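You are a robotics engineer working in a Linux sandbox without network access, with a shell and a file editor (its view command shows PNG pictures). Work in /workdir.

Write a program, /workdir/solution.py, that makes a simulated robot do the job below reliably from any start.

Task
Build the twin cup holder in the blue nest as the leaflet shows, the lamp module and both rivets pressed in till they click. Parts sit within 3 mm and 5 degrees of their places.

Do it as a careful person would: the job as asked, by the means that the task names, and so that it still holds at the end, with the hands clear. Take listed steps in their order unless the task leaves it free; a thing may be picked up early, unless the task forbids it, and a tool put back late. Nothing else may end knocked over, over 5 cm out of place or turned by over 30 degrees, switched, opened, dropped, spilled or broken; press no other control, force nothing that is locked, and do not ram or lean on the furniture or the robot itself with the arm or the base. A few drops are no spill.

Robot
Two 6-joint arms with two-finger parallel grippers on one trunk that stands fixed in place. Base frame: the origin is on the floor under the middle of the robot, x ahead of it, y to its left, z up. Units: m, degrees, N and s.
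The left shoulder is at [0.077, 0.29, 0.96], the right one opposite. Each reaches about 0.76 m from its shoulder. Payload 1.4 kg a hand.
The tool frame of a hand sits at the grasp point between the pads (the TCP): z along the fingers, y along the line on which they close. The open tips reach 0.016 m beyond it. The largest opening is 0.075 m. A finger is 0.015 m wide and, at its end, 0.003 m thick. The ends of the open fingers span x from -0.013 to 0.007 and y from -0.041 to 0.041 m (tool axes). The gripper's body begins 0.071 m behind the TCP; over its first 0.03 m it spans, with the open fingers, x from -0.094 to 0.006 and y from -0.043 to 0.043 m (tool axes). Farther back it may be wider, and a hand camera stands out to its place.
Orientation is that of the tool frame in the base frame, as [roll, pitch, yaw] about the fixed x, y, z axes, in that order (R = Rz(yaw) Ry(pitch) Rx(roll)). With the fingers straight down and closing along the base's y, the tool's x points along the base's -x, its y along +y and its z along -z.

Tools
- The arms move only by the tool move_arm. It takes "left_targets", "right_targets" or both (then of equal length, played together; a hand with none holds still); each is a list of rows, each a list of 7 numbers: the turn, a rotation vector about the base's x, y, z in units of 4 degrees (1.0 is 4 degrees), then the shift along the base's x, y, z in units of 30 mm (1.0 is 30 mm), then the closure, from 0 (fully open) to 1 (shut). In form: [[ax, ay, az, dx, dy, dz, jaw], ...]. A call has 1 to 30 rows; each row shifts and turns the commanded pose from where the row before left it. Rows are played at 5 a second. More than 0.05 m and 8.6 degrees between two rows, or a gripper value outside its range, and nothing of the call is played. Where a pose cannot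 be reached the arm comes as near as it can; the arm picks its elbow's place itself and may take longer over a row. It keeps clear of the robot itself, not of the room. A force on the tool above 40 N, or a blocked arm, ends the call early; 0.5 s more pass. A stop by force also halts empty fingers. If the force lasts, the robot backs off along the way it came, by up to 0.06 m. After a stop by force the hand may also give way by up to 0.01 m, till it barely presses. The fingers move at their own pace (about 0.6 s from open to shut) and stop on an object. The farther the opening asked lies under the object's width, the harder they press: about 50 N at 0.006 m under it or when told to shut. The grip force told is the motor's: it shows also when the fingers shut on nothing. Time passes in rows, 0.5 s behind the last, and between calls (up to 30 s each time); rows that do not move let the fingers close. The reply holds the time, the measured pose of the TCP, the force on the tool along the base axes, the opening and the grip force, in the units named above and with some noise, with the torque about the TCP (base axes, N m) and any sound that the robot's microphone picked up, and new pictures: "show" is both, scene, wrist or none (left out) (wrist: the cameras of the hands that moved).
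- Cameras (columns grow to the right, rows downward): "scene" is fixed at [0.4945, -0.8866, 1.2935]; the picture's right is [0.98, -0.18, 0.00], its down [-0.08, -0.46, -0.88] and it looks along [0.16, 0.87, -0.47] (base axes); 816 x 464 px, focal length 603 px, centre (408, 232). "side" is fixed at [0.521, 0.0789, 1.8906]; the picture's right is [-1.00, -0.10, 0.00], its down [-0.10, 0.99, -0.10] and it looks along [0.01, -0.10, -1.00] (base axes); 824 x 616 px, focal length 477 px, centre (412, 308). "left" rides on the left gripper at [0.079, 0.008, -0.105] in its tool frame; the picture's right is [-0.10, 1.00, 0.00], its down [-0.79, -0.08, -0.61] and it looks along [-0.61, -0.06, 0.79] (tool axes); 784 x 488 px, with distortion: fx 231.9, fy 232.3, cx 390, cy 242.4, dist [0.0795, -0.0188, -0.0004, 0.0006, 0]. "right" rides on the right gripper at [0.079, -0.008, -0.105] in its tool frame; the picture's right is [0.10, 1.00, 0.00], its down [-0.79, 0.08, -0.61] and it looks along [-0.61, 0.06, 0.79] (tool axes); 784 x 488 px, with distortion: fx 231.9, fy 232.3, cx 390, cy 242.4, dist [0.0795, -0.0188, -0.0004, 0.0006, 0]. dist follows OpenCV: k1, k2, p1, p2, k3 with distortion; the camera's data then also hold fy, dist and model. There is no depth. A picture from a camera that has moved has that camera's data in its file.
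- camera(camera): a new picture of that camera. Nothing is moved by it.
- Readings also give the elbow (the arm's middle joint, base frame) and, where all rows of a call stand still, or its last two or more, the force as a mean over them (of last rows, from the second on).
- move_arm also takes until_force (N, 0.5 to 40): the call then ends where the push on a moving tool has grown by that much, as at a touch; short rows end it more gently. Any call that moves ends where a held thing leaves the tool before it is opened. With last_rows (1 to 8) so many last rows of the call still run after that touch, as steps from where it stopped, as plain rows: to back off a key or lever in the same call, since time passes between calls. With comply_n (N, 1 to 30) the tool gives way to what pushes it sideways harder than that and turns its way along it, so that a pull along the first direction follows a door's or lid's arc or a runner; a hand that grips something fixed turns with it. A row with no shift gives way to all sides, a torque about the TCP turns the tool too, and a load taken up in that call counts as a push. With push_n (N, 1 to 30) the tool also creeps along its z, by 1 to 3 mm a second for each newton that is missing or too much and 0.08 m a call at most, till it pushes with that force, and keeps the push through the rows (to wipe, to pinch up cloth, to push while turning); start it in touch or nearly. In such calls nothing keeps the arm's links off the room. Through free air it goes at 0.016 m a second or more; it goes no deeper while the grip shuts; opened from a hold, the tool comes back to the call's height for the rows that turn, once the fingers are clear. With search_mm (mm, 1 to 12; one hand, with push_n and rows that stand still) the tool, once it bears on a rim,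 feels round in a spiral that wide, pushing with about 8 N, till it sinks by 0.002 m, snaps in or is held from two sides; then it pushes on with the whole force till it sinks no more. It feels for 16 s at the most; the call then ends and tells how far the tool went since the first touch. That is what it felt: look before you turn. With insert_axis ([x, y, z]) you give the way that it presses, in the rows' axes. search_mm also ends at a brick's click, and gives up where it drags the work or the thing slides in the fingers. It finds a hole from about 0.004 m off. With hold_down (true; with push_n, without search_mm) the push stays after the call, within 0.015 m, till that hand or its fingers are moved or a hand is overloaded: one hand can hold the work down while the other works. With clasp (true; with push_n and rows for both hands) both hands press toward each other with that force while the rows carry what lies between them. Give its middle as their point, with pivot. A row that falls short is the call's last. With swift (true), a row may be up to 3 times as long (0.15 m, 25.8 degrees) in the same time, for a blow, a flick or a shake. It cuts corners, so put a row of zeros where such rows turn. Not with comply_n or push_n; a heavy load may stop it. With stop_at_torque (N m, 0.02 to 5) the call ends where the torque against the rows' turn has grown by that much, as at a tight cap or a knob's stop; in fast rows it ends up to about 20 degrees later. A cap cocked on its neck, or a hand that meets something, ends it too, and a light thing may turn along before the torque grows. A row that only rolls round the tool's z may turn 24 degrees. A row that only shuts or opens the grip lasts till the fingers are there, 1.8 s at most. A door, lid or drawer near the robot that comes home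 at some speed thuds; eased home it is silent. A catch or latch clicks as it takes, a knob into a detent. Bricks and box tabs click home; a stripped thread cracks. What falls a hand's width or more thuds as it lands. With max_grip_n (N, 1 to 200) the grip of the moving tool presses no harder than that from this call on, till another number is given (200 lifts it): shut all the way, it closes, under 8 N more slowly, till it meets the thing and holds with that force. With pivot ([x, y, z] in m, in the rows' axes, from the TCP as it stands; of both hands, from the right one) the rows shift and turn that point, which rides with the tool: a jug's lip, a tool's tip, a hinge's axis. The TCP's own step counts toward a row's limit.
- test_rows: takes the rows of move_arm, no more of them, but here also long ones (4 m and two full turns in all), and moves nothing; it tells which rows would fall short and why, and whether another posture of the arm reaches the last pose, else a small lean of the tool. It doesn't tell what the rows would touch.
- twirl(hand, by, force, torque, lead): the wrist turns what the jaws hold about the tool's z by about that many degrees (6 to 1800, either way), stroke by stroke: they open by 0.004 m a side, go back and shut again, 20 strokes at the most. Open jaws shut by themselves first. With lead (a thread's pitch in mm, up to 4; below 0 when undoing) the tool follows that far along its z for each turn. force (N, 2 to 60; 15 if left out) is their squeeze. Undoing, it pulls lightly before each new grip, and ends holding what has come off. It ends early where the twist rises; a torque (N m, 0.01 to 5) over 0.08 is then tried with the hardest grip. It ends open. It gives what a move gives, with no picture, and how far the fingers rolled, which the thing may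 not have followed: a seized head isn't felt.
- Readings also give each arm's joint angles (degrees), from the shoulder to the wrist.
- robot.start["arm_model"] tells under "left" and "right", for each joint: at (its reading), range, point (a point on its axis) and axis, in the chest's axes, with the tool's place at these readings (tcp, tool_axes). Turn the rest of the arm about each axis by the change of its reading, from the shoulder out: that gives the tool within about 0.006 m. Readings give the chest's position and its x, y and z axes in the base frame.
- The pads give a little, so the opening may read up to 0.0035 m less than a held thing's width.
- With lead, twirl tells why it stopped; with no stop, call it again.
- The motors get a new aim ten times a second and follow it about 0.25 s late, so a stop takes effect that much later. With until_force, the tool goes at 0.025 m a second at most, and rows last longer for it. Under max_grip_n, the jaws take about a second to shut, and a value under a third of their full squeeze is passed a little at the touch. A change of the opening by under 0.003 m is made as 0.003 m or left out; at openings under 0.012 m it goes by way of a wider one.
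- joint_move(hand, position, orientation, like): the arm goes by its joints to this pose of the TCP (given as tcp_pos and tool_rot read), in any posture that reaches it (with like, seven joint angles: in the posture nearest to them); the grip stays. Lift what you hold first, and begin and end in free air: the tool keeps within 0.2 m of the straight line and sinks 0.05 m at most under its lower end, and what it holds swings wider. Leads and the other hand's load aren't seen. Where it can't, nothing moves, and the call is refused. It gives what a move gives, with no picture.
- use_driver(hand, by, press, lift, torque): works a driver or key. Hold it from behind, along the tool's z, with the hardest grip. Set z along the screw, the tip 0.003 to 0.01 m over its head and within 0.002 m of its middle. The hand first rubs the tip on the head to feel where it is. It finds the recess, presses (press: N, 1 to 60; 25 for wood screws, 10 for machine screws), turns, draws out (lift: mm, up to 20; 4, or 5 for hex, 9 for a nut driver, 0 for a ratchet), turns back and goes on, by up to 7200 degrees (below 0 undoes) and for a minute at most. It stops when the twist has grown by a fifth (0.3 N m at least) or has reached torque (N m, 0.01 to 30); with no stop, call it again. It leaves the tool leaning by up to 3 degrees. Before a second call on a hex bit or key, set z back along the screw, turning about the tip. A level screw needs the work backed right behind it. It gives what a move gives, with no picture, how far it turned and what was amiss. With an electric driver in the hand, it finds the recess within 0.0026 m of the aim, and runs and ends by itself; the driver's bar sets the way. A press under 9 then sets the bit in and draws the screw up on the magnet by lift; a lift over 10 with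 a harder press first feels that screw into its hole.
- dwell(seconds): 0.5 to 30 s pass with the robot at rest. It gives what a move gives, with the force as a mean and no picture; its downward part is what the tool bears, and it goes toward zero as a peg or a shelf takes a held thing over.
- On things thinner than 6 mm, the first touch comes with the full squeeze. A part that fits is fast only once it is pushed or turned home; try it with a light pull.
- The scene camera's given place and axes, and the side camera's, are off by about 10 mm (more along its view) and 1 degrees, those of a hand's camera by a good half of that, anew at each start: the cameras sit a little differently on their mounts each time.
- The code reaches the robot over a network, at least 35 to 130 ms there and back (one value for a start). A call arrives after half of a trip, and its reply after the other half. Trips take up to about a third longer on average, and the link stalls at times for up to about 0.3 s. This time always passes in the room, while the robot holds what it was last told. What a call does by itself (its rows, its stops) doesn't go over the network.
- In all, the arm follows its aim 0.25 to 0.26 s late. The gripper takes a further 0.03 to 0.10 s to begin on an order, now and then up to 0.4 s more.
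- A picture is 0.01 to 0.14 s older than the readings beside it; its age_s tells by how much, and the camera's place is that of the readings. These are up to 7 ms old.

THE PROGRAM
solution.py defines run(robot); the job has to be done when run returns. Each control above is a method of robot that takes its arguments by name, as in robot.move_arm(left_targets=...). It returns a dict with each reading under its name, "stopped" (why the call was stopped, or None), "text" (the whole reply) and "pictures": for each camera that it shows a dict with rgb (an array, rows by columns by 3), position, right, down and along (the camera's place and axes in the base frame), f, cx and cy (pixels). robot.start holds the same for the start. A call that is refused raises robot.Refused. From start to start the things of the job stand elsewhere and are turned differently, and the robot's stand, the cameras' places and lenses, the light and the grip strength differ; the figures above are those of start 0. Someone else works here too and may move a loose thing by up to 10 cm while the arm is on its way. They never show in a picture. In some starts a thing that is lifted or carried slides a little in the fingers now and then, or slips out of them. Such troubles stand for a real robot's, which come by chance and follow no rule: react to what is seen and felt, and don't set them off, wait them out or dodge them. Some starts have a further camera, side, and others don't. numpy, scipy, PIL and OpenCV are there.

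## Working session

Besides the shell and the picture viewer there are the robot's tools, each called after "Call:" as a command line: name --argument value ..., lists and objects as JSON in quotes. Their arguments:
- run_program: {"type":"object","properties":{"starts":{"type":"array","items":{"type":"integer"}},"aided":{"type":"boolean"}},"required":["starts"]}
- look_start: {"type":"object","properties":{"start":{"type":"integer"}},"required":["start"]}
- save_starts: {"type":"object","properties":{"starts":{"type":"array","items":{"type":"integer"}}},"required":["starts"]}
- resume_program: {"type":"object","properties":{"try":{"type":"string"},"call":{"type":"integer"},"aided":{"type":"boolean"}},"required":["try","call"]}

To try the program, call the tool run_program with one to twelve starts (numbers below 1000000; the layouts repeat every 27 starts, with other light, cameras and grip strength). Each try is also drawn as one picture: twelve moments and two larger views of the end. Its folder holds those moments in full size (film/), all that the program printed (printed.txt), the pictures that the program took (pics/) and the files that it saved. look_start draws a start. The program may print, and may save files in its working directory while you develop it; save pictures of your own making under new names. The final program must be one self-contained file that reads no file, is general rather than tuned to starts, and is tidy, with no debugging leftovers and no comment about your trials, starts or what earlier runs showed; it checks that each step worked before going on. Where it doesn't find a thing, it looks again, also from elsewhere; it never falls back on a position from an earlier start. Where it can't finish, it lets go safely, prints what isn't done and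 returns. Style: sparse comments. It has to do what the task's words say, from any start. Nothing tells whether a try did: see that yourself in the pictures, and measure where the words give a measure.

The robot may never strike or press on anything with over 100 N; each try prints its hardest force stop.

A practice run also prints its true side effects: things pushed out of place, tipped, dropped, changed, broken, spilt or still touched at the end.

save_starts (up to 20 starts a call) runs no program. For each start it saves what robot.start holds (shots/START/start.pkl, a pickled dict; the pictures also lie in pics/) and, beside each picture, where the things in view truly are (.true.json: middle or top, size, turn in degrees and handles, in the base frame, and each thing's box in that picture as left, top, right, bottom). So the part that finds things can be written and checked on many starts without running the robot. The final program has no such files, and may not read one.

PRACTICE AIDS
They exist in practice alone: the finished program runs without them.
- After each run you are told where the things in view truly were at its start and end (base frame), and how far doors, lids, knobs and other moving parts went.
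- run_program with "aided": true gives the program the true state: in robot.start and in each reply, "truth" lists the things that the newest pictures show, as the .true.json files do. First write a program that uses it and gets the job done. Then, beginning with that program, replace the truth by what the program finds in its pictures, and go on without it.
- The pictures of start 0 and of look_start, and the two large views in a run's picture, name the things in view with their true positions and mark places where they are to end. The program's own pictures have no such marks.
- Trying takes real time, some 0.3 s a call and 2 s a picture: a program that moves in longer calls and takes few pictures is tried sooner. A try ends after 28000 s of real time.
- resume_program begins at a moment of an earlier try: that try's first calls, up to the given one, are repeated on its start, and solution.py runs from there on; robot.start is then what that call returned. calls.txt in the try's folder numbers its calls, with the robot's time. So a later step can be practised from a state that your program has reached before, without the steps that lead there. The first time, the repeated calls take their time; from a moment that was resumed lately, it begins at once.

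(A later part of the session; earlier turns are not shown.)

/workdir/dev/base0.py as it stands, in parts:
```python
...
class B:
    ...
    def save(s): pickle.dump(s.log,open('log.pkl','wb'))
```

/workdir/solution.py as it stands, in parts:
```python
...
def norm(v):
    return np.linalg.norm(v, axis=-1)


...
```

Call:
run_program --starts '[101,102,103,108,109,115,118,121,124,128,129,130]'

```text
start 101: the program ran to its end; ended at 724 s after 293 calls; force stops 1, the hardest at 40 N; side effects: none; picture: runs/048_start101/film.png
truly, at the start (base frame, m): assembly nest middle [0.59, -0.06, 0.749], turned -90.0 degrees; holder housing middle [0.64, 0.217, 0.798], turned -89.0 degrees; trim plate middle [0.648, -0.337, 0.773], turned -87.0 degrees; well mat middle [0.504, 0.302, 0.774], turned -89.0 degrees; light ring middle [0.506, 0.191, 0.773], turned -89.0 degrees; centring finger middle [0.412, 0.303, 0.774], turned -89.0 degrees; centring finger middle [0.413, 0.248, 0.774], turned -89.0 degrees; centring finger middle [0.414, 0.193, 0.774], turned -89.0 degrees; well mat middle [0.51, -0.257, 0.774], turned -87.0 degrees; light ring middle [0.516, -0.368, 0.773], turned -87.0 degrees; centring finger middle [0.418, -0.259, 0.774], turned -87.0 degrees; centring finger middle [0.421, -0.314, 0.774], turned -87.0 degrees; centring finger middle [0.424, -0.369, 0.774], turned -87.0 degrees; push rivet middle [0.508, 0.105, 0.758], turned -89.0 degrees; push rivet middle [0.52, -0.454, 0.758], turned -87.0 degrees; lamp module middle [0.433, -0.434, 0.761], turned -87.0 degrees
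truly, at the end (base frame, m): assembly nest middle [0.572, -0.059, 0.749], turned -83.0 degrees; holder housing middle [0.572, -0.059, 0.784], turned -83.0 degrees; trim plate middle [0.572, -0.059, 0.82], turned -82.0 degrees; well mat middle [0.563, -0.004, 0.764], turned -83.0 degrees; light ring middle [0.564, -0.004, 0.81], turned -51.0 degrees; centring finger middle [0.603, -0.02, 0.794], turned -113.0 degrees; centring finger middle [0.531, -0.03, 0.794], turned 127.0 degrees; centring finger middle [0.559, 0.038, 0.794], turned 7.0 degrees; well mat middle [0.577, -0.115, 0.764], turned -82.0 degrees; light ring middle [0.578, -0.115, 0.81], turned 7.0 degrees; centring finger middle [0.612, -0.089, 0.794], turned -53.0 degrees; centring finger middle [0.54, -0.098, 0.794], turned 67.0 degrees; centring finger middle [0.584, -0.157, 0.794], turned -173.0 degrees; push rivet middle [0.61, -0.054, 0.821], turned -128.0 degrees; push rivet middle [0.534, -0.064, 0.821], turned -67.0 degrees; lamp module middle [0.572, -0.059, 0.805], turned -83.0 degrees
The cup holder is built.

start 102: the program ran to its end; ended at 663 s after 295 calls; force stops 0; side effects: none; picture: runs/048_start102/film.png
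truly, at the start (base frame, m): assembly nest middle [0.625, 0.0, 0.749], turned -96.0 degrees; holder housing middle [0.634, 0.31, 0.798], turned -91.0 degrees; trim plate middle [0.636, -0.305, 0.773], turned -94.0 degrees; well mat middle [0.502, 0.399, 0.774], turned -91.0 degrees; light ring middle [0.5, 0.288, 0.773], turned -91.0 degrees; centring finger middle [0.409, 0.404, 0.774], turned -91.0 degrees; centring finger middle [0.408, 0.349, 0.774], turned -91.0 degrees; centring finger middle [0.407, 0.294, 0.774], turned -91.0 degrees; well mat middle [0.509, -0.209, 0.774], turned -94.0 degrees; light ring middle [0.501, -0.32, 0.773], turned -94.0 degrees; centring finger middle [0.417, -0.2, 0.774], turned -94.0 degrees; centring finger middle [0.413, -0.255, 0.774], turned -94.0 degrees; centring finger middle [0.409, -0.31, 0.774], turned -94.0 degrees; push rivet middle [0.498, 0.202, 0.758], turned -91.0 degrees; push rivet middle [0.495, -0.406, 0.758], turned -94.0 degrees; lamp module middle [0.411, -0.375, 0.761], turned -94.0 degrees
truly, at the end (base frame, m): assembly nest middle [0.61, 0.005, 0.749], turned -98.0 degrees; holder housing middle [0.61, 0.004, 0.784], turned -97.0 degrees; trim plate middle [0.61, 0.004, 0.82], turned -97.0 degrees; well mat middle [0.615, 0.06, 0.764], turned -97.0 degrees; light ring middle [0.617, 0.06, 0.81], turned -64.0 degrees; centring finger middle [0.65, 0.034, 0.794], turned -127.0 degrees; centring finger middle [0.578, 0.043, 0.794], turned 113.0 degrees; centring finger middle [0.622, 0.102, 0.794], turned -7.0 degrees; well mat middle [0.601, -0.051, 0.764], turned -98.0 degrees; light ring middle [0.603, -0.052, 0.81], turned -66.0 degrees; centring finger middle [0.642, -0.035, 0.794], turned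 -67.0 degrees; centring finger middle [0.569, -0.026, 0.794], turned 53.0 degrees; centring finger middle [0.597, -0.093, 0.794], turned 173.0 degrees; push rivet middle [0.648, 0.0, 0.821], turned -128.0 degrees; push rivet middle [0.573, 0.009, 0.821], turned -53.0 degrees; lamp module middle [0.61, 0.005, 0.805], turned -98.0 degrees
The cup holder is built.

start 103: the program ran to its end; ended at 707 s after 313 calls; force stops 0; side effects: none; picture: runs/048_start103/film.png
truly, at the start (base frame, m): assembly nest middle [0.641, 0.09, 0.749], turned -87.0 degrees; holder housing middle [0.685, 0.375, 0.798], turned -93.0 degrees; trim plate middle [0.677, -0.225, 0.773], turned -96.0 degrees; well mat middle [0.556, 0.469, 0.774], turned -93.0 degrees; light ring middle [0.55, 0.358, 0.773], turned -93.0 degrees; centring finger middle [0.464, 0.476, 0.774], turned -93.0 degrees; centring finger middle [0.461, 0.421, 0.774], turned -93.0 degrees; centring finger middle [0.458, 0.366, 0.774], turned -93.0 degrees; well mat middle [0.554, -0.124, 0.774], turned -96.0 degrees; light ring middle [0.542, -0.234, 0.773], turned -96.0 degrees; centring finger middle [0.462, -0.111, 0.774], turned -96.0 degrees; centring finger middle [0.456, -0.166, 0.774], turned -96.0 degrees; centring finger middle [0.45, -0.22, 0.774], turned -96.0 degrees; push rivet middle [0.546, 0.272, 0.758], turned -93.0 degrees; push rivet middle [0.532, -0.32, 0.758], turned -96.0 degrees; lamp module middle [0.449, -0.285, 0.761], turned -96.0 degrees
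truly, at the end (base frame, m): assembly nest middle [0.619, 0.091, 0.749], turned -98.0 degrees; holder housing middle [0.618, 0.091, 0.784], turned -97.0 degrees; trim plate middle [0.618, 0.091, 0.82], turned -97.0 degrees; well mat middle [0.624, 0.147, 0.764], turned -97.0 degrees; light ring middle [0.625, 0.146, 0.81], turned -98.0 degrees; centring finger middle [0.659, 0.12, 0.794], turned -128.0 degrees; centring finger middle [0.586, 0.13, 0.794], turned 113.0 degrees; centring finger middle [0.631, 0.188, 0.794], turned -7.0 degrees; well mat middle [0.609, 0.036, 0.764], turned -98.0 degrees; light ring middle [0.609, 0.035, 0.81], turned -138.0 degrees; centring finger middle [0.65, 0.052, 0.794], turned -67.0 degrees; centring finger middle [0.577, 0.061, 0.794], turned 53.0 degrees; centring finger middle [0.605, -0.006, 0.794], turned 172.0 degrees; push rivet middle [0.656, 0.086, 0.821], turned -128.0 degrees; push rivet middle [0.581, 0.096, 0.821], turned -52.0 degrees; lamp module middle [0.618, 0.091, 0.805], turned -97.0 degrees
The cup holder is built.

start 108: the program ran to its end; ended at 676 s after 306 calls; force stops 0; side effects: none; picture: runs/048_start108/film.png
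truly, at the start (base frame, m): assembly nest middle [0.648, 0.032, 0.749], turned -94.0 degrees; holder housing middle [0.686, 0.341, 0.798], turned -91.0 degrees; trim plate middle [0.688, -0.251, 0.773], turned -92.0 degrees; well mat middle [0.553, 0.429, 0.774], turned -91.0 degrees; light ring middle [0.552, 0.318, 0.773], turned -91.0 degrees; centring finger middle [0.461, 0.433, 0.774], turned -91.0 degrees; centring finger middle [0.46, 0.378, 0.774], turned -91.0 degrees; centring finger middle [0.46, 0.323, 0.774], turned -91.0 degrees; well mat middle [0.557, -0.159, 0.774], turned -92.0 degrees; light ring middle [0.553, -0.27, 0.773], turned -92.0 degrees; centring finger middle [0.465, -0.153, 0.774], turned -92.0 degrees; centring finger middle [0.463, -0.208, 0.774], turned -92.0 degrees; centring finger middle [0.461, -0.263, 0.774], turned -92.0 degrees; push rivet middle [0.551, 0.232, 0.758], turned -91.0 degrees; push rivet middle [0.55, -0.356, 0.758], turned -92.0 degrees; lamp module middle [0.465, -0.328, 0.761], turned -92.0 degrees
truly, at the end (base frame, m): assembly nest middle [0.629, 0.046, 0.749], turned -95.0 degrees; holder housing middle [0.628, 0.046, 0.784], turned -94.0 degrees; trim plate middle [0.628, 0.047, 0.82], turned -94.0 degrees; well mat middle [0.631, 0.102, 0.764], turned -94.0 degrees; light ring middle [0.632, 0.101, 0.81], turned -75.0 degrees; centring finger middle [0.667, 0.078, 0.794], turned -124.0 degrees; centring finger middle [0.594, 0.083, 0.794], turned 116.0 degrees; centring finger middle [0.636, 0.144, 0.794], turned -4.0 degrees; well mat middle [0.622, -0.009, 0.764], turned -95.0 degrees; light ring middle [0.624, -0.01, 0.81], turned -6.0 degrees; centring finger middle [0.662, 0.009, 0.794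], turned -64.0 degrees; centring finger middle [0.589, 0.014, 0.794], turned 55.0 degrees; centring finger middle [0.62, -0.052, 0.794], turned 176.0 degrees; push rivet middle [0.666, 0.043, 0.821], turned -125.0 degrees; push rivet middle [0.59, 0.049, 0.821], turned -49.0 degrees; lamp module middle [0.628, 0.046, 0.805], turned -94.0 degrees
The cup holder is built.

start 109: the program ran to its end; ended at 695 s after 312 calls; force stops 0; side effects: none; picture: runs/048_start109/film.png
truly, at the start (base frame, m): assembly nest middle [0.598, -0.003, 0.749], turned -72.0 degrees; holder housing middle [0.629, 0.295, 0.798], turned -93.0 degrees; trim plate middle [0.617, -0.311, 0.773], turned -90.0 degrees; well mat middle [0.5, 0.389, 0.774], turned -93.0 degrees; light ring middle [0.494, 0.279, 0.773], turned -93.0 degrees; centring finger middle [0.408, 0.398, 0.774], turned -93.0 degrees; centring finger middle [0.405, 0.343, 0.774], turned -93.0 degrees; centring finger middle [0.402, 0.288, 0.774], turned -93.0 degrees; well mat middle [0.483, -0.225, 0.774], turned -90.0 degrees; light ring middle [0.483, -0.336, 0.773], turned -90.0 degrees; centring finger middle [0.391, -0.222, 0.774], turned -90.0 degrees; centring finger middle [0.391, -0.277, 0.774], turned -90.0 degrees; centring finger middle [0.391, -0.332, 0.774], turned -90.0 degrees; push rivet middle [0.489, 0.193, 0.758], turned -93.0 degrees; push rivet middle [0.484, -0.422, 0.758], turned -90.0 degrees; lamp module middle [0.397, -0.397, 0.761], turned -90.0 degrees
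truly, at the end (base frame, m): assembly nest middle [0.581, 0.011, 0.749], turned -84.0 degrees; holder housing middle [0.58, 0.011, 0.784], turned -84.0 degrees; trim plate middle [0.58, 0.011, 0.82], turned -84.0 degrees; well mat middle [0.573, 0.066, 0.764], turned -84.0 degrees; light ring middle [0.573, 0.067, 0.81], turned -52.0 degrees; centring finger middle [0.613, 0.05, 0.794], turned -114.0 degrees; centring finger middle [0.54, 0.041, 0.794], turned 126.0 degrees; centring finger middle [0.57, 0.108, 0.794], turned 6.0 degrees; well mat middle [0.584, -0.045, 0.764], turned -84.0 degrees; light ring middle [0.585, -0.045, 0.81], turned -54.0 degrees; centring finger middle [0.62, -0.02, 0.794], turned -54.0 degrees; centring finger middle [0.547, -0.027, 0.794], turned 66.0 degrees; centring finger middle [0.59, -0.087, 0.794], turned -174.0 degrees; push rivet middle [0.618, 0.015, 0.821], turned -114.0 degrees; push rivet middle [0.543, 0.007, 0.821], turned -84.0 degrees; lamp module middle [0.581, 0.011, 0.805], turned -84.0 degrees
The cup holder is built.

start 115: the program ran to its end; ended at 707 s after 314 calls; force stops 0; side effects: none; picture: runs/048_start115/film.png
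truly, at the start (base frame, m): assembly nest middle [0.666, -0.004, 0.749], turned -85.0 degrees; holder housing middle [0.678, 0.294, 0.798], turned -92.0 degrees; trim plate middle [0.676, -0.323, 0.773], turned -96.0 degrees; well mat middle [0.547, 0.385, 0.774], turned -92.0 degrees; light ring middle [0.543, 0.274, 0.773], turned -92.0 degrees; centring finger middle [0.455, 0.392, 0.774], turned -92.0 degrees; centring finger middle [0.453, 0.337, 0.774], turned -92.0 degrees; centring finger middle [0.451, 0.282, 0.774], turned -92.0 degrees; well mat middle [0.551, -0.223, 0.774], turned -96.0 degrees; light ring middle [0.54, -0.334, 0.773], turned -96.0 degrees; centring finger middle [0.46, -0.211, 0.774], turned -96.0 degrees; centring finger middle [0.454, -0.266, 0.774], turned -96.0 degrees; centring finger middle [0.449, -0.321, 0.774], turned -96.0 degrees; push rivet middle [0.54, 0.188, 0.758], turned -92.0 degrees; push rivet middle [0.532, -0.419, 0.758], turned -96.0 degrees; lamp module middle [0.449, -0.386, 0.761], turned -96.0 degrees
truly, at the end (base frame, m): assembly nest middle [0.645, -0.003, 0.749], turned -88.0 degrees; holder housing middle [0.644, -0.003, 0.784], turned -88.0 degrees; trim plate middle [0.644, -0.003, 0.82], turned -88.0 degrees; well mat middle [0.64, 0.053, 0.764], turned -87.0 degrees; light ring middle [0.642, 0.053, 0.81], turned -68.0 degrees; centring finger middle [0.679, 0.033, 0.794], turned -118.0 degrees; centring finger middle [0.606, 0.031, 0.794], turned 122.0 degrees; centring finger middle [0.64, 0.095, 0.794], turned 2.0 degrees; well mat middle [0.645, -0.059, 0.764], turned -88.0 degrees; light ring middle [0.645, -0.059, 0.81], turned -67.0 degrees; centring finger middle [0.682, -0.036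, 0.794], turned -58.0 degrees; centring finger middle [0.609, -0.039, 0.794], turned 62.0 degrees; centring finger middle [0.648, -0.101, 0.794], turned -178.0 degrees; push rivet middle [0.682, -0.001, 0.821], turned -118.0 degrees; push rivet middle [0.607, -0.004, 0.821], turned -13.0 degrees; lamp module middle [0.645, -0.003, 0.805], turned -88.0 degrees
The cup holder is built.

start 118: the program ran to its end; ended at 778 s after 340 calls; force stops 1, the hardest at 40 N; side effects: none; picture: runs/048_start118/film.png
truly, at the start (base frame, m): assembly nest middle [0.64, 0.04, 0.749], turned -90.0 degrees; holder housing middle [0.676, 0.325, 0.798], turned -96.0 degrees; trim plate middle [0.683, -0.238, 0.773], turned -91.0 degrees; well mat middle [0.553, 0.426, 0.774], turned -96.0 degrees; light ring middle [0.541, 0.315, 0.773], turned -96.0 degrees; centring finger middle [0.461, 0.439, 0.774], turned -96.0 degrees; centring finger middle [0.455, 0.384, 0.774], turned -96.0 degrees; centring finger middle [0.449, 0.329, 0.774], turned -96.0 degrees; well mat middle [0.55, -0.148, 0.774], turned -91.0 degrees; light ring middle [0.548, -0.259, 0.773], turned -91.0 degrees; centring finger middle [0.458, -0.143, 0.774], turned -91.0 degrees; centring finger middle [0.457, -0.198, 0.774], turned -91.0 degrees; centring finger middle [0.456, -0.253, 0.774], turned -91.0 degrees; push rivet middle [0.531, 0.23, 0.758], turned -96.0 degrees; push rivet middle [0.547, -0.345, 0.758], turned -91.0 degrees; lamp module middle [0.461, -0.318, 0.761], turned -91.0 degrees
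truly, at the end (base frame, m): assembly nest middle [0.621, 0.056, 0.749], turned -97.0 degrees; holder housing middle [0.621, 0.056, 0.784], turned -97.0 degrees; trim plate middle [0.621, 0.056, 0.82], turned -97.0 degrees; well mat middle [0.626, 0.112, 0.764], turned -97.0 degrees; light ring middle [0.626, 0.11, 0.81], turned -77.0 degrees; centring finger middle [0.661, 0.086, 0.794], turned -127.0 degrees; centring finger middle [0.588, 0.094, 0.794], turned 113.0 degrees; centring finger middle [0.632, 0.153, 0.794], turned -7.0 degrees; well mat middle [0.613, 0.001, 0.764], turned -97.0 degrees; light ring middle [0.615, -0.001, 0.81], turned -19.0 degrees; centring finger middle [0.653, 0.018, 0.794], turned -67.0 degrees; centring finger middle [0.58, 0.026, 0.794], turned 53.0 degrees; centring finger middle [0.609, -0.041, 0.794], turned 174.0 degrees; push rivet middle [0.659, 0.052, 0.821], turned -127.0 degrees; push rivet middle [0.583, 0.06, 0.821], turned -51.0 degrees; lamp module middle [0.621, 0.056, 0.805], turned -96.0 degrees
The cup holder is built.

start 121: the program ran to its end; ended at 664 s after 296 calls; force stops 0; side effects: none; picture: runs/048_start121/film.png
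truly, at the start (base frame, m): assembly nest middle [0.668, -0.013, 0.749], turned -91.0 degrees; holder housing middle [0.686, 0.298, 0.798], turned -82.0 degrees; trim plate middle [0.667, -0.295, 0.773], turned -92.0 degrees; well mat middle [0.541, 0.365, 0.774], turned -82.0 degrees; light ring middle [0.556, 0.255, 0.773], turned -82.0 degrees; centring finger middle [0.449, 0.355, 0.774], turned -82.0 degrees; centring finger middle [0.457, 0.3, 0.774], turned -82.0 degrees; centring finger middle [0.464, 0.246, 0.774], turned -82.0 degrees; well mat middle [0.536, -0.204, 0.774], turned -92.0 degrees; light ring middle [0.532, -0.315, 0.773], turned -92.0 degrees; centring finger middle [0.444, -0.198, 0.774], turned -92.0 degrees; centring finger middle [0.442, -0.253, 0.774], turned -92.0 degrees; centring finger middle [0.44, -0.308, 0.774], turned -92.0 degrees; push rivet middle [0.568, 0.17, 0.758], turned -82.0 degrees; push rivet middle [0.53, -0.401, 0.758], turned -92.0 degrees; lamp module middle [0.445, -0.373, 0.761], turned -92.0 degrees
truly, at the end (base frame, m): assembly nest middle [0.638, 0.0, 0.749], turned -83.0 degrees; holder housing middle [0.637, 0.0, 0.784], turned -83.0 degrees; trim plate middle [0.636, -0.001, 0.82], turned -83.0 degrees; well mat middle [0.628, 0.055, 0.764], turned -82.0 degrees; light ring middle [0.63, 0.055, 0.81], turned -62.0 degrees; centring finger middle [0.668, 0.039, 0.794], turned -112.0 degrees; centring finger middle [0.596, 0.029, 0.794], turned 127.0 degrees; centring finger middle [0.624, 0.097, 0.794], turned 7.0 degrees; well mat middle [0.642, -0.056, 0.764], turned -83.0 degrees; light ring middle [0.644, -0.056, 0.81], turned -50.0 degrees; centring finger middle [0.678, -0.03, 0.794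], turned -53.0 degrees; centring finger middle [0.605, -0.039, 0.794], turned 67.0 degrees; centring finger middle [0.649, -0.098, 0.794], turned -172.0 degrees; push rivet middle [0.675, 0.005, 0.821], turned -113.0 degrees; push rivet middle [0.599, -0.005, 0.821], turned -82.0 degrees; lamp module middle [0.637, 0.0, 0.805], turned -82.0 degrees
The cup holder is built.

start 124: the program ran to its end; ended at 707 s after 311 calls; force stops 0; side effects: none; picture: runs/048_start124/film.png
truly, at the start (base frame, m): assembly nest middle [0.647, -0.014, 0.749], turned -82.0 degrees; holder housing middle [0.675, 0.269, 0.798], turned -94.0 degrees; trim plate middle [0.707, -0.298, 0.773], turned -91.0 degrees; well mat middle [0.548, 0.365, 0.774], turned -94.0 degrees; light ring middle [0.54, 0.254, 0.773], turned -94.0 degrees; centring finger middle [0.456, 0.374, 0.774], turned -94.0 degrees; centring finger middle [0.452, 0.319, 0.774], turned -94.0 degrees; centring finger middle [0.448, 0.264, 0.774], turned -94.0 degrees; well mat middle [0.574, -0.208, 0.774], turned -91.0 degrees; light ring middle [0.572, -0.319, 0.773], turned -91.0 degrees; centring finger middle [0.482, -0.203, 0.774], turned -91.0 degrees; centring finger middle [0.481, -0.258, 0.774], turned -91.0 degrees; centring finger middle [0.48, -0.313, 0.774], turned -91.0 degrees; push rivet middle [0.534, 0.168, 0.758], turned -94.0 degrees; push rivet middle [0.571, -0.405, 0.758], turned -91.0 degrees; lamp module middle [0.485, -0.379, 0.761], turned -91.0 degrees
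truly, at the end (base frame, m): assembly nest middle [0.631, -0.02, 0.749], turned -94.0 degrees; holder housing middle [0.631, -0.02, 0.784], turned -93.0 degrees; trim plate middle [0.63, -0.02, 0.82], turned -94.0 degrees; well mat middle [0.632, 0.036, 0.764], turned -92.0 degrees; light ring middle [0.633, 0.037, 0.81], turned -58.0 degrees; centring finger middle [0.669, 0.013, 0.794], turned -124.0 degrees; centring finger middle [0.596, 0.017, 0.794], turned 116.0 degrees; centring finger middle [0.636, 0.078, 0.794], turned -4.0 degrees; well mat middle [0.625, -0.076, 0.764], turned -94.0 degrees; light ring middle [0.627, -0.076, 0.81], turned -124.0 degrees; centring finger middle [0.664, -0.057, 0.794], turned -63.0 degrees; centring finger middle [0.591, -0.052, 0.794], turned 56.0 degrees; centring finger middle [0.624, -0.117, 0.794], turned 177.0 degrees; push rivet middle [0.669, -0.022, 0.821], turned -139.0 degrees; push rivet middle [0.593, -0.017, 0.821], turned -93.0 degrees; lamp module middle [0.631, -0.02, 0.805], turned -93.0 degrees
The cup holder is built.

start 128: the program ran to its end; ended at 758 s after 323 calls; force stops 0; side effects: none; picture: runs/048_start128/film.png
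truly, at the start (base frame, m): assembly nest middle [0.59, -0.06, 0.749], turned -90.0 degrees; holder housing middle [0.64, 0.217, 0.798], turned -89.0 degrees; trim plate middle [0.648, -0.337, 0.773], turned -87.0 degrees; well mat middle [0.504, 0.302, 0.774], turned -89.0 degrees; light ring middle [0.506, 0.191, 0.773], turned -89.0 degrees; centring finger middle [0.412, 0.303, 0.774], turned -89.0 degrees; centring finger middle [0.413, 0.248, 0.774], turned -89.0 degrees; centring finger middle [0.414, 0.193, 0.774], turned -89.0 degrees; well mat middle [0.51, -0.257, 0.774], turned -87.0 degrees; light ring middle [0.516, -0.368, 0.773], turned -87.0 degrees; centring finger middle [0.418, -0.259, 0.774], turned -87.0 degrees; centring finger middle [0.421, -0.314, 0.774], turned -87.0 degrees; centring finger middle [0.424, -0.369, 0.774], turned -87.0 degrees; push rivet middle [0.508, 0.105, 0.758], turned -89.0 degrees; push rivet middle [0.52, -0.454, 0.758], turned -87.0 degrees; lamp module middle [0.433, -0.434, 0.761], turned -87.0 degrees
truly, at the end (base frame, m): assembly nest middle [0.577, -0.063, 0.749], turned -88.0 degrees; holder housing middle [0.576, -0.063, 0.784], turned -88.0 degrees; trim plate middle [0.576, -0.063, 0.82], turned -88.0 degrees; well mat middle [0.573, -0.007, 0.764], turned -88.0 degrees; light ring middle [0.574, -0.007, 0.81], turned -59.0 degrees; centring finger middle [0.611, -0.027, 0.794], turned -118.0 degrees; centring finger middle [0.539, -0.03, 0.794], turned 122.0 degrees; centring finger middle [0.573, 0.035, 0.794], turned 2.0 degrees; well mat middle [0.576, -0.118, 0.764], turned -89.0 degrees; light ring middle [0.577, -0.119, 0.81], turned -57.0 degrees; centring finger middle [0.613, -0.096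, 0.794], turned -58.0 degrees; centring finger middle [0.54, -0.099, 0.794], turned 62.0 degrees; centring finger middle [0.579, -0.16, 0.794], turned -178.0 degrees; push rivet middle [0.614, -0.061, 0.821], turned -133.0 degrees; push rivet middle [0.538, -0.064, 0.821], turned -74.0 degrees; lamp module middle [0.576, -0.063, 0.805], turned -88.0 degrees
The cup holder is built.

start 129: the program ran to its end; ended at 693 s after 304 calls; force stops 0; side effects: none; picture: runs/048_start129/film.png
truly, at the start (base frame, m): assembly nest middle [0.625, 0.0, 0.749], turned -96.0 degrees; holder housing middle [0.634, 0.31, 0.798], turned -91.0 degrees; trim plate middle [0.636, -0.305, 0.773], turned -94.0 degrees; well mat middle [0.502, 0.399, 0.774], turned -91.0 degrees; light ring middle [0.5, 0.288, 0.773], turned -91.0 degrees; centring finger middle [0.409, 0.404, 0.774], turned -91.0 degrees; centring finger middle [0.408, 0.349, 0.774], turned -91.0 degrees; centring finger middle [0.407, 0.294, 0.774], turned -91.0 degrees; well mat middle [0.509, -0.209, 0.774], turned -94.0 degrees; light ring middle [0.501, -0.32, 0.773], turned -94.0 degrees; centring finger middle [0.417, -0.2, 0.774], turned -94.0 degrees; centring finger middle [0.413, -0.255, 0.774], turned -94.0 degrees; centring finger middle [0.409, -0.31, 0.774], turned -94.0 degrees; push rivet middle [0.498, 0.202, 0.758], turned -91.0 degrees; push rivet middle [0.495, -0.406, 0.758], turned -94.0 degrees; lamp module middle [0.411, -0.375, 0.761], turned -94.0 degrees
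truly, at the end (base frame, m): assembly nest middle [0.609, 0.003, 0.749], turned -98.0 degrees; holder housing middle [0.609, 0.004, 0.784], turned -97.0 degrees; trim plate middle [0.609, 0.004, 0.82], turned -97.0 degrees; well mat middle [0.614, 0.059, 0.764], turned -97.0 degrees; light ring middle [0.616, 0.06, 0.81], turned -68.0 degrees; centring finger middle [0.65, 0.034, 0.794], turned -127.0 degrees; centring finger middle [0.577, 0.042, 0.794], turned 113.0 degrees; centring finger middle [0.621, 0.101, 0.794], turned -7.0 degrees; well mat middle [0.6, -0.052, 0.764], turned -97.0 degrees; light ring middle [0.602, -0.052, 0.81], turned -68.0 degrees; centring finger middle [0.641, -0.036, 0.794], turned -67.0 degrees; centring finger middle [0.568, -0.026, 0.794], turned 53.0 degrees; centring finger middle [0.597, -0.094, 0.794], turned 173.0 degrees; push rivet middle [0.647, -0.001, 0.821], turned -128.0 degrees; push rivet middle [0.572, 0.008, 0.821], turned -67.0 degrees; lamp module middle [0.609, 0.004, 0.805], turned -97.0 degrees
The cup holder is built.

start 130: the program ran to its end; ended at 687 s after 306 calls; force stops 0; side effects: none; picture: runs/048_start130/film.png
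truly, at the start (base frame, m): assembly nest middle [0.641, 0.09, 0.749], turned -87.0 degrees; holder housing middle [0.685, 0.375, 0.798], turned -93.0 degrees; trim plate middle [0.677, -0.225, 0.773], turned -96.0 degrees; well mat middle [0.556, 0.469, 0.774], turned -93.0 degrees; light ring middle [0.55, 0.358, 0.773], turned -93.0 degrees; centring finger middle [0.464, 0.476, 0.774], turned -93.0 degrees; centring finger middle [0.461, 0.421, 0.774], turned -93.0 degrees; centring finger middle [0.458, 0.366, 0.774], turned -93.0 degrees; well mat middle [0.554, -0.124, 0.774], turned -96.0 degrees; light ring middle [0.542, -0.234, 0.773], turned -96.0 degrees; centring finger middle [0.462, -0.111, 0.774], turned -96.0 degrees; centring finger middle [0.456, -0.166, 0.774], turned -96.0 degrees; centring finger middle [0.45, -0.22, 0.774], turned -96.0 degrees; push rivet middle [0.546, 0.272, 0.758], turned -93.0 degrees; push rivet middle [0.532, -0.32, 0.758], turned -96.0 degrees; lamp module middle [0.449, -0.285, 0.761], turned -96.0 degrees
truly, at the end (base frame, m): assembly nest middle [0.618, 0.096, 0.749], turned -93.0 degrees; holder housing middle [0.618, 0.096, 0.784], turned -92.0 degrees; trim plate middle [0.618, 0.096, 0.82], turned -92.0 degrees; well mat middle [0.618, 0.152, 0.764], turned -92.0 degrees; light ring middle [0.618, 0.153, 0.81], turned -92.0 degrees; centring finger middle [0.655, 0.13, 0.794], turned -122.0 degrees; centring finger middle [0.583, 0.132, 0.794], turned 118.0 degrees; centring finger middle [0.621, 0.194, 0.794], turned -2.0 degrees; well mat middle [0.614, 0.041, 0.764], turned -92.0 degrees; light ring middle [0.616, 0.041, 0.81], turned -135.0 degrees; centring finger middle [0.653, 0.06, 0.794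], turned -62.0 degrees; centring finger middle [0.58, 0.062, 0.794], turned 58.0 degrees; centring finger middle [0.614, -0.002, 0.794], turned 178.0 degrees; push rivet middle [0.656, 0.095, 0.821], turned -123.0 degrees; push rivet middle [0.58, 0.097, 0.821], turned -47.0 degrees; lamp module middle [0.618, 0.096, 0.805], turned -92.0 degrees
The cup holder is built.
```

```bash
cd /workdir && cat > tools/meas_all.py <<'EOF'
"""rows: start nest0 | nest1 | housing | plate | matL | ringL | 3 fingers | matR | ringR | 3 fingers | rivet rivet | lamp"""
import sys, numpy as np
for l in sys.stdin:
    if not l.strip(): continue
    g = [np.array(x.split(), float) for x in l.split('|')]
    s, n0, n1, h, pl, mL, rL, f1, f2, f3, mR, rR, f4, f5, f6, v1, v2, lamp = g
    fs = [f1, f2, f3, f4, f5, f6]
    # holder frame from the six pocketed fingers, which averages out the report's rounding
    nom = []
    for sy, angs in ((1, (330, 210, 90)), (-1, (30, 150, 270))):
        nom += [(42.2 * np.cos(np.radians(a)), sy * 56 + 42.2 * np.sin(np.radians(a))) for a in angs]
    nom = np.array(nom + [(0, 0), (0, 0)]); got = np.array([f[:2] for f in fs] + [h[:2], lamp[:2]])
    c = got.mean(0); d = got - c
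    a = np.arctan2((nom[:, 0] * d[:, 1] - nom[:, 1] * d[:, 0]).sum(), (nom * d).sum())
    R = np.array([[np.cos(a), np.sin(a)], [-np.sin(a), np.cos(a)]]); yaw = np.degrees(a) - 90
    e = lambda p, q: np.linalg.norm(R @ (p[:2] - c) - q)
    w = lambda x: abs((x + 180) % 360 - 180)
    fy = [w(f[2] - yaw - t) for f, t in zip(fs, (-30, 210, 90, 30, 150, -90))]
    print('%d nest moved %2.0fmm %+3.0f° | housing-nest %.1f %.0f° | plate %.1f %.0f° | mats %.1f %.1f %.0f° | rings %.1f %.1f | fingers %.1f %.0f° | rivets %.1f | lamp %.1f %.0f°' % (
        s[0], np.hypot(*(n1 - n0)[:2]), n1[2] - n0[2], e(n1, 0), w(n1[2] - yaw), e(pl, 0), w(pl[2] - yaw), e(mL, (0, 56)), e(mR, (0, -56)),
        max(w(mL[2] - yaw), w(mR[2] - yaw)), e(rL, (0, 56)), e(rR, (0, -56)), max(e(f, q) for f, q in zip(fs, nom)), max(fy),
        max(e(v1, (38, 0)), e(v2, (-38, 0))), e(lamp, 0), w(lamp[2] - yaw)))
EOF
python3 tools/meas_all.py <<'EOF'
101|590 -60 -90|572 -59 -83|572 -59 -83|572 -59 -82|563 -4 -83|564 -4|603 -20 -113|531 -30 127|559 38 7|577 -115 -82|578 -115|612 -89 -53|540 -98 67|584 -157 -173|610 -54|534 -64|572 -59 -83
102|625 0 -96|610 5 -98|610 4 -97|610 4 -97|615 60 -97|617 60|650 34 -127|578 43 113|622 102 -7|601 -51 -98|603 -52|642 -35 -67|569 -26 53|597 -93 173|648 0|573 9|610 5 -98
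103|641 90 -87|619 91 -98|618 91 -97|618 91 -97|624 147 -97|625 146|659 120 -128|586 130 113|631 188 -7|609 36 -98|609 35|650 52 -67|577 61 53|605 -6 172|656 86|581 96|618 91 -97
108|648 32 -94|629 46 -95|628 46 -94|628 47 -94|631 102 -94|632 101|667 78 -124|594 83 116|636 144 -4|622 -9 -95|624 -10|662 9 -64|589 14 55|620 -52 176|666 43|590 49|628 46 -94
109|598 -3 -72|581 11 -84|580 11 -84|580 11 -84|573 66 -84|573 67|613 50 -114|540 41 126|570 108 6|584 -45 -84|585 -45|620 -20 -54|547 -27 66|590 -87 -174|618 15|543 7|581 11 -84
115|666 -4 -85|645 -3 -88|644 -3 -88|644 -3 -88|640 53 -87|642 53|679 33 -118|606 31 122|640 95 2|645 -59 -88|645 -59|682 -36 -58|609 -39 62|648 -101 -178|682 -1|607 -4|645 -3 -88
118|640 40 -90|621 56 -97|621 56 -97|621 56 -97|626 112 -97|626 110|661 86 -127|588 94 113|632 153 -7|613 1 -97|615 -1|653 18 -67|580 26 53|609 -41 174|659 52|583 60|621 56 -96
121|668 -13 -91|638 0 -83|637 0 -83|636 -1 -83|628 55 -82|630 55|668 39 -112|596 29 127|624 97 7|642 -56 -83|644 -56|678 -30 -53|605 -39 67|649 -98 -172|675 5|599 -5|637 0 -82
124|647 -14 -82|631 -20 -94|631 -20 -93|630 -20 -94|632 36 -92|633 37|669 13 -124|596 17 116|636 78 -4|625 -76 -94|627 -76|664 -57 -63|591 -52 56|624 -117 177|669 -22|593 -17|631 -20 -93
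128|590 -60 -90|577 -63 -88|576 -63 -88|576 -63 -88|573 -7 -88|574 -7|611 -27 -118|539 -30 122|573 35 2|576 -118 -89|577 -119|613 -96 -58|540 -99 62|579 -160 -178|614 -61|538 -64|576 -63 -88
129|625 0 -96|609 3 -98|609 4 -97|609 4 -97|614 59 -97|616 60|650 34 -127|577 42 113|621 101 -7|600 -52 -97|602 -52|641 -36 -67|568 -26 53|597 -94 173|647 -1|572 8|609 4 -97
130|641 90 -87|618 96 -93|618 96 -92|618 96 -92|618 152 -92|618 153|655 130 -122|583 132 118|621 194 -2|614 41 -92|616 41|653 60 -62|580 62 58|614 -2 178|656 95|580 97|618 96 -92
EOF
python3 - <<'EOF'
from PIL import Image, ImageDraw
import glob
ss = [101, 102, 103, 108, 109, 115, 118, 121, 124, 128, 129, 130]
o = Image.new('RGB', (640 * 3, 400 * 4))
for k, s in enumerate(ss):
    im = Image.open(sorted(glob.glob('runs/048_start%d/film/*' % s))[-1]).convert('RGB')
    im.thumbnail((640, 400)); ImageDraw.Draw(im).text((5, 3), str(s), fill=(255, 255, 0))
    o.paste(im, ((k % 3) * 640, (k // 3) * 400))
o.save('/tmp/ends48.png')
EOF
cmp solution.py old/c12/final_solution.txt && cmp solution.py runs/048_start101/solution.py && echo same
```

```text
101 nest moved 18mm  +7° | housing-nest 0.5 0° | plate 0.5 1° | mats 1.5 1.8 1° | rings 0.5 0.8 | fingers 0.7 0° | rivets 0.8 | lamp 0.5 0°
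102 nest moved 16mm  -2° | housing-nest 0.8 1° | plate 0.4 0° | mats 1.8 1.7 1° | rings 0.3 0.8 | fingers 0.5 0° | rivets 0.9 | lamp 0.8 1°
103 nest moved 22mm -11° | housing-nest 1.0 0° | plate 0.1 1° | mats 1.5 1.7 1° | rings 0.5 1.7 | fingers 0.7 1° | rivets 0.7 | lamp 0.1 1°
108 nest moved 24mm  -1° | housing-nest 1.0 1° | plate 1.0 0° | mats 1.4 1.9 1° | rings 0.9 0.4 | fingers 0.7 1° | rivets 0.1 | lamp 0.0 0°
109 nest moved 22mm -12° | housing-nest 0.9 0° | plate 0.2 0° | mats 1.5 1.9 0° | rings 1.4 0.9 | fingers 0.8 0° | rivets 0.7 | lamp 0.9 0°
115 nest moved 21mm  -3° | housing-nest 0.9 0° | plate 0.2 0° | mats 1.9 1.4 1° | rings 0.1 1.4 | fingers 0.5 0° | rivets 0.9 | lamp 0.9 0°
118 nest moved 25mm  -7° | housing-nest 0.4 0° | plate 0.4 0° | mats 1.2 1.3 0° | rings 2.0 1.6 | fingers 1.0 1° | rivets 0.8 | lamp 0.4 1°
121 nest moved 33mm  +8° | housing-nest 1.3 0° | plate 1.1 0° | mats 1.5 2.0 1° | rings 0.6 0.2 | fingers 0.6 1° | rivets 0.7 | lamp 0.4 1°
124 nest moved 17mm -12° | housing-nest 0.8 0° | plate 0.4 0° | mats 1.8 1.8 2° | rings 1.2 0.5 | fingers 0.8 1° | rivets 0.8 | lamp 0.8 1°
128 nest moved 13mm  +2° | housing-nest 1.1 0° | plate 0.2 0° | mats 1.1 1.8 1° | rings 0.2 0.6 | fingers 1.1 0° | rivets 0.7 | lamp 0.2 0°
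129 nest moved 16mm  -2° | housing-nest 0.6 1° | plate 0.4 0° | mats 1.9 2.1 0° | rings 0.8 0.1 | fingers 0.8 0° | rivets 0.8 | lamp 0.4 0°
130 nest moved 24mm  -6° | housing-nest 0.2 1° | plate 0.2 0° | mats 1.7 2.1 0° | rings 2.0 1.0 | fingers 0.6 0° | rivets 0.4 | lamp 0.2 0°
same
```

View /tmp/ends48.png

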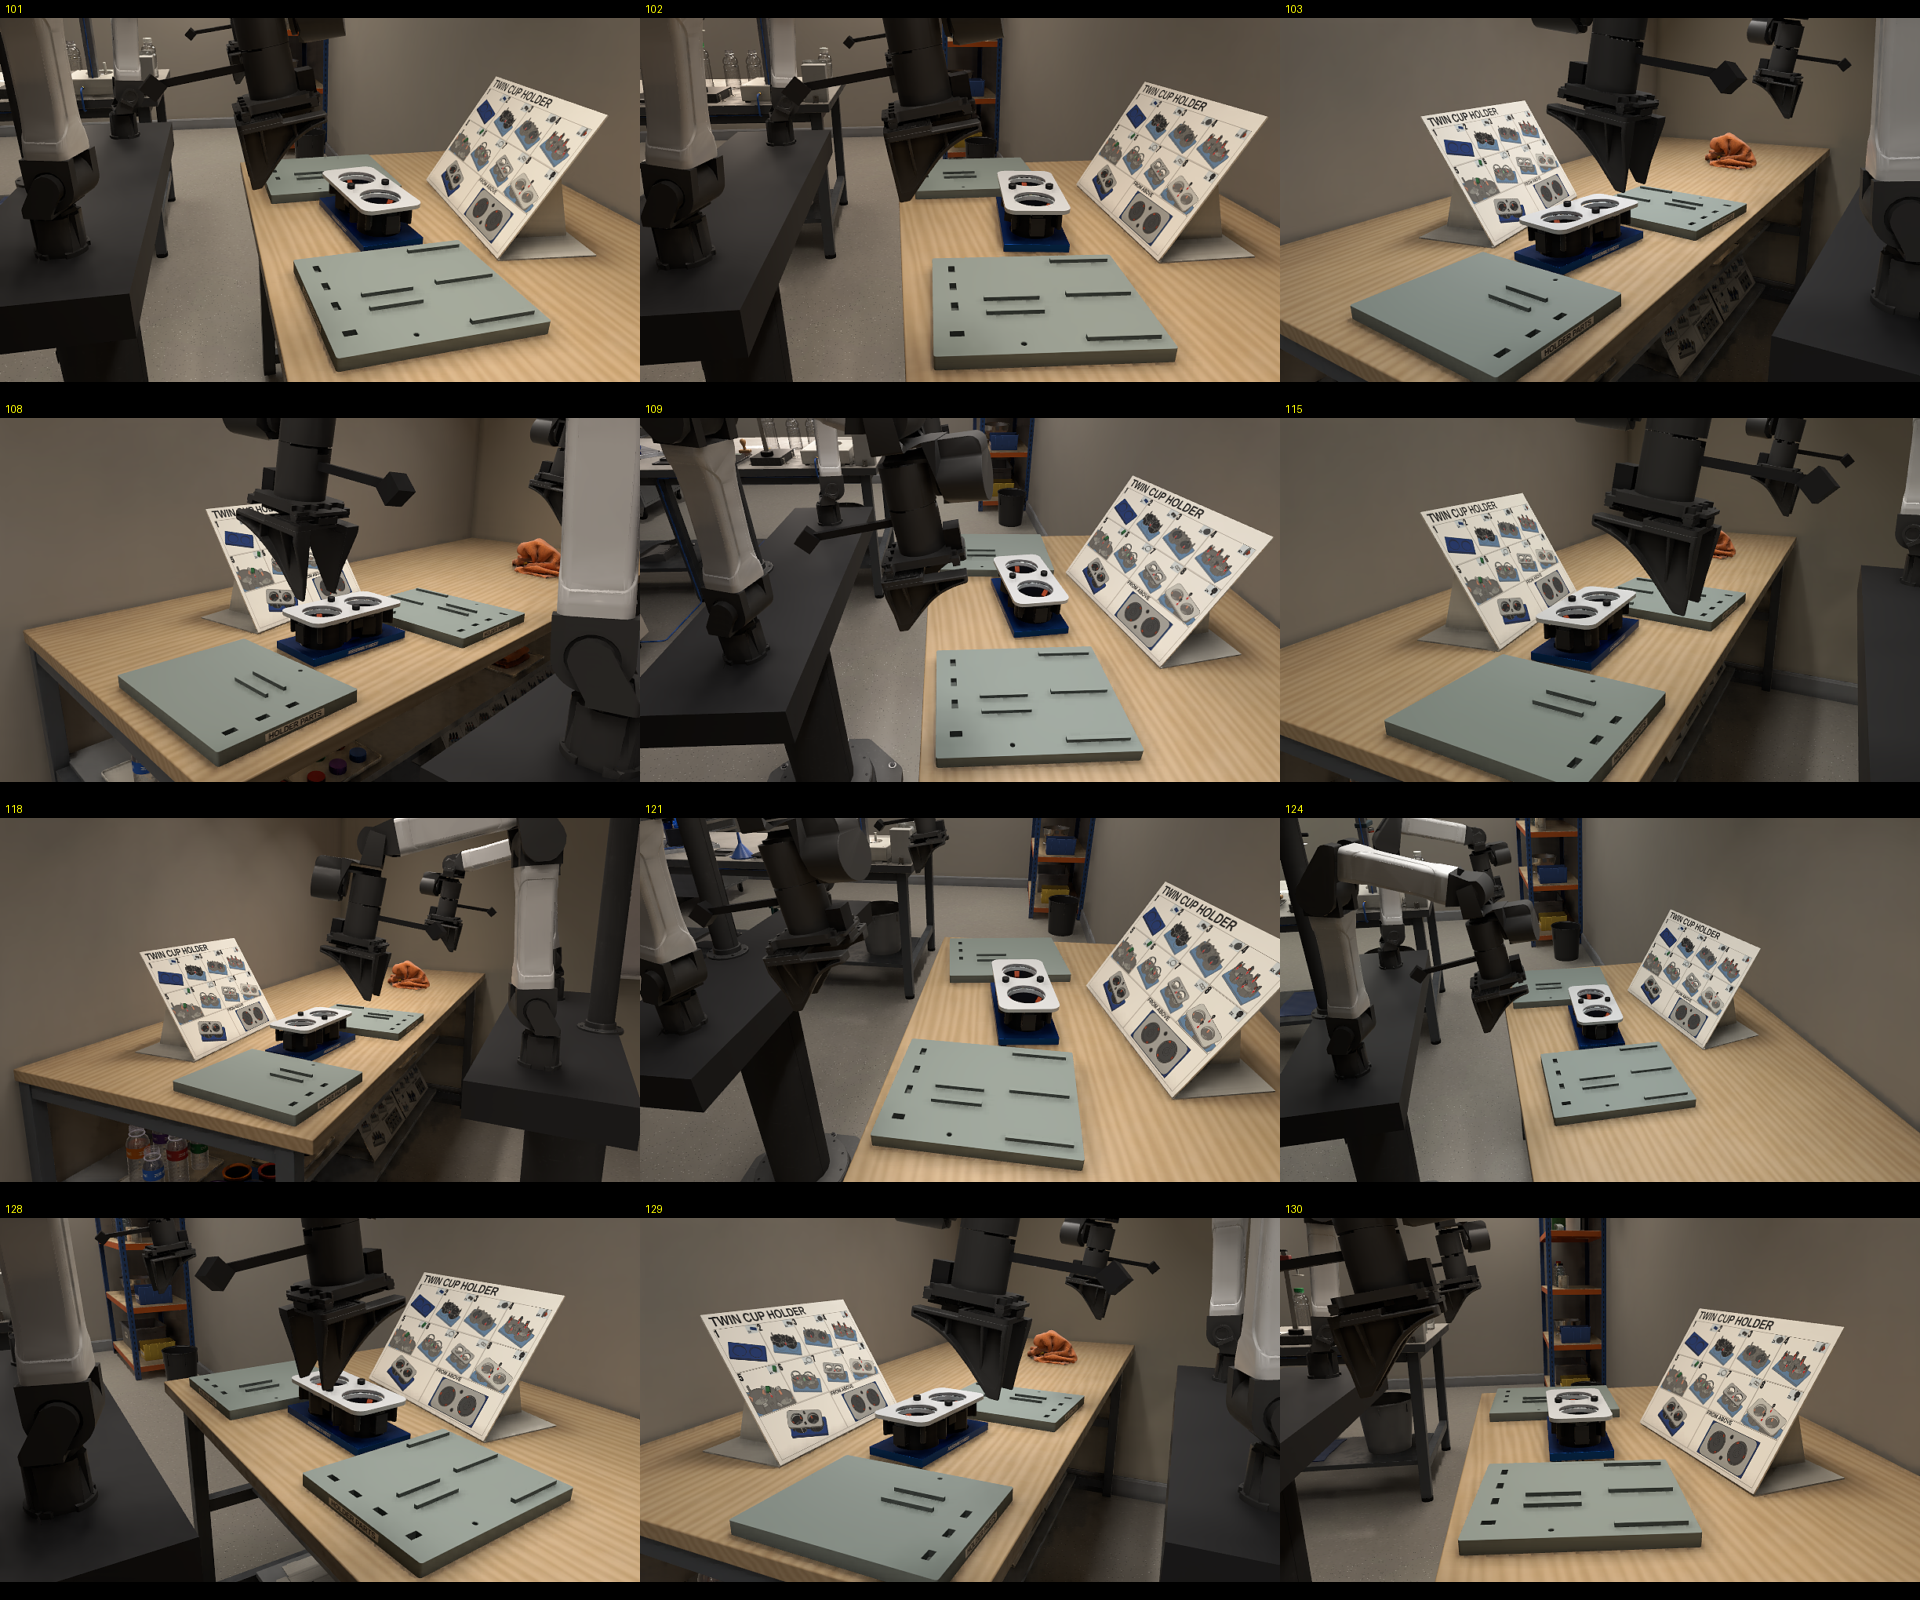

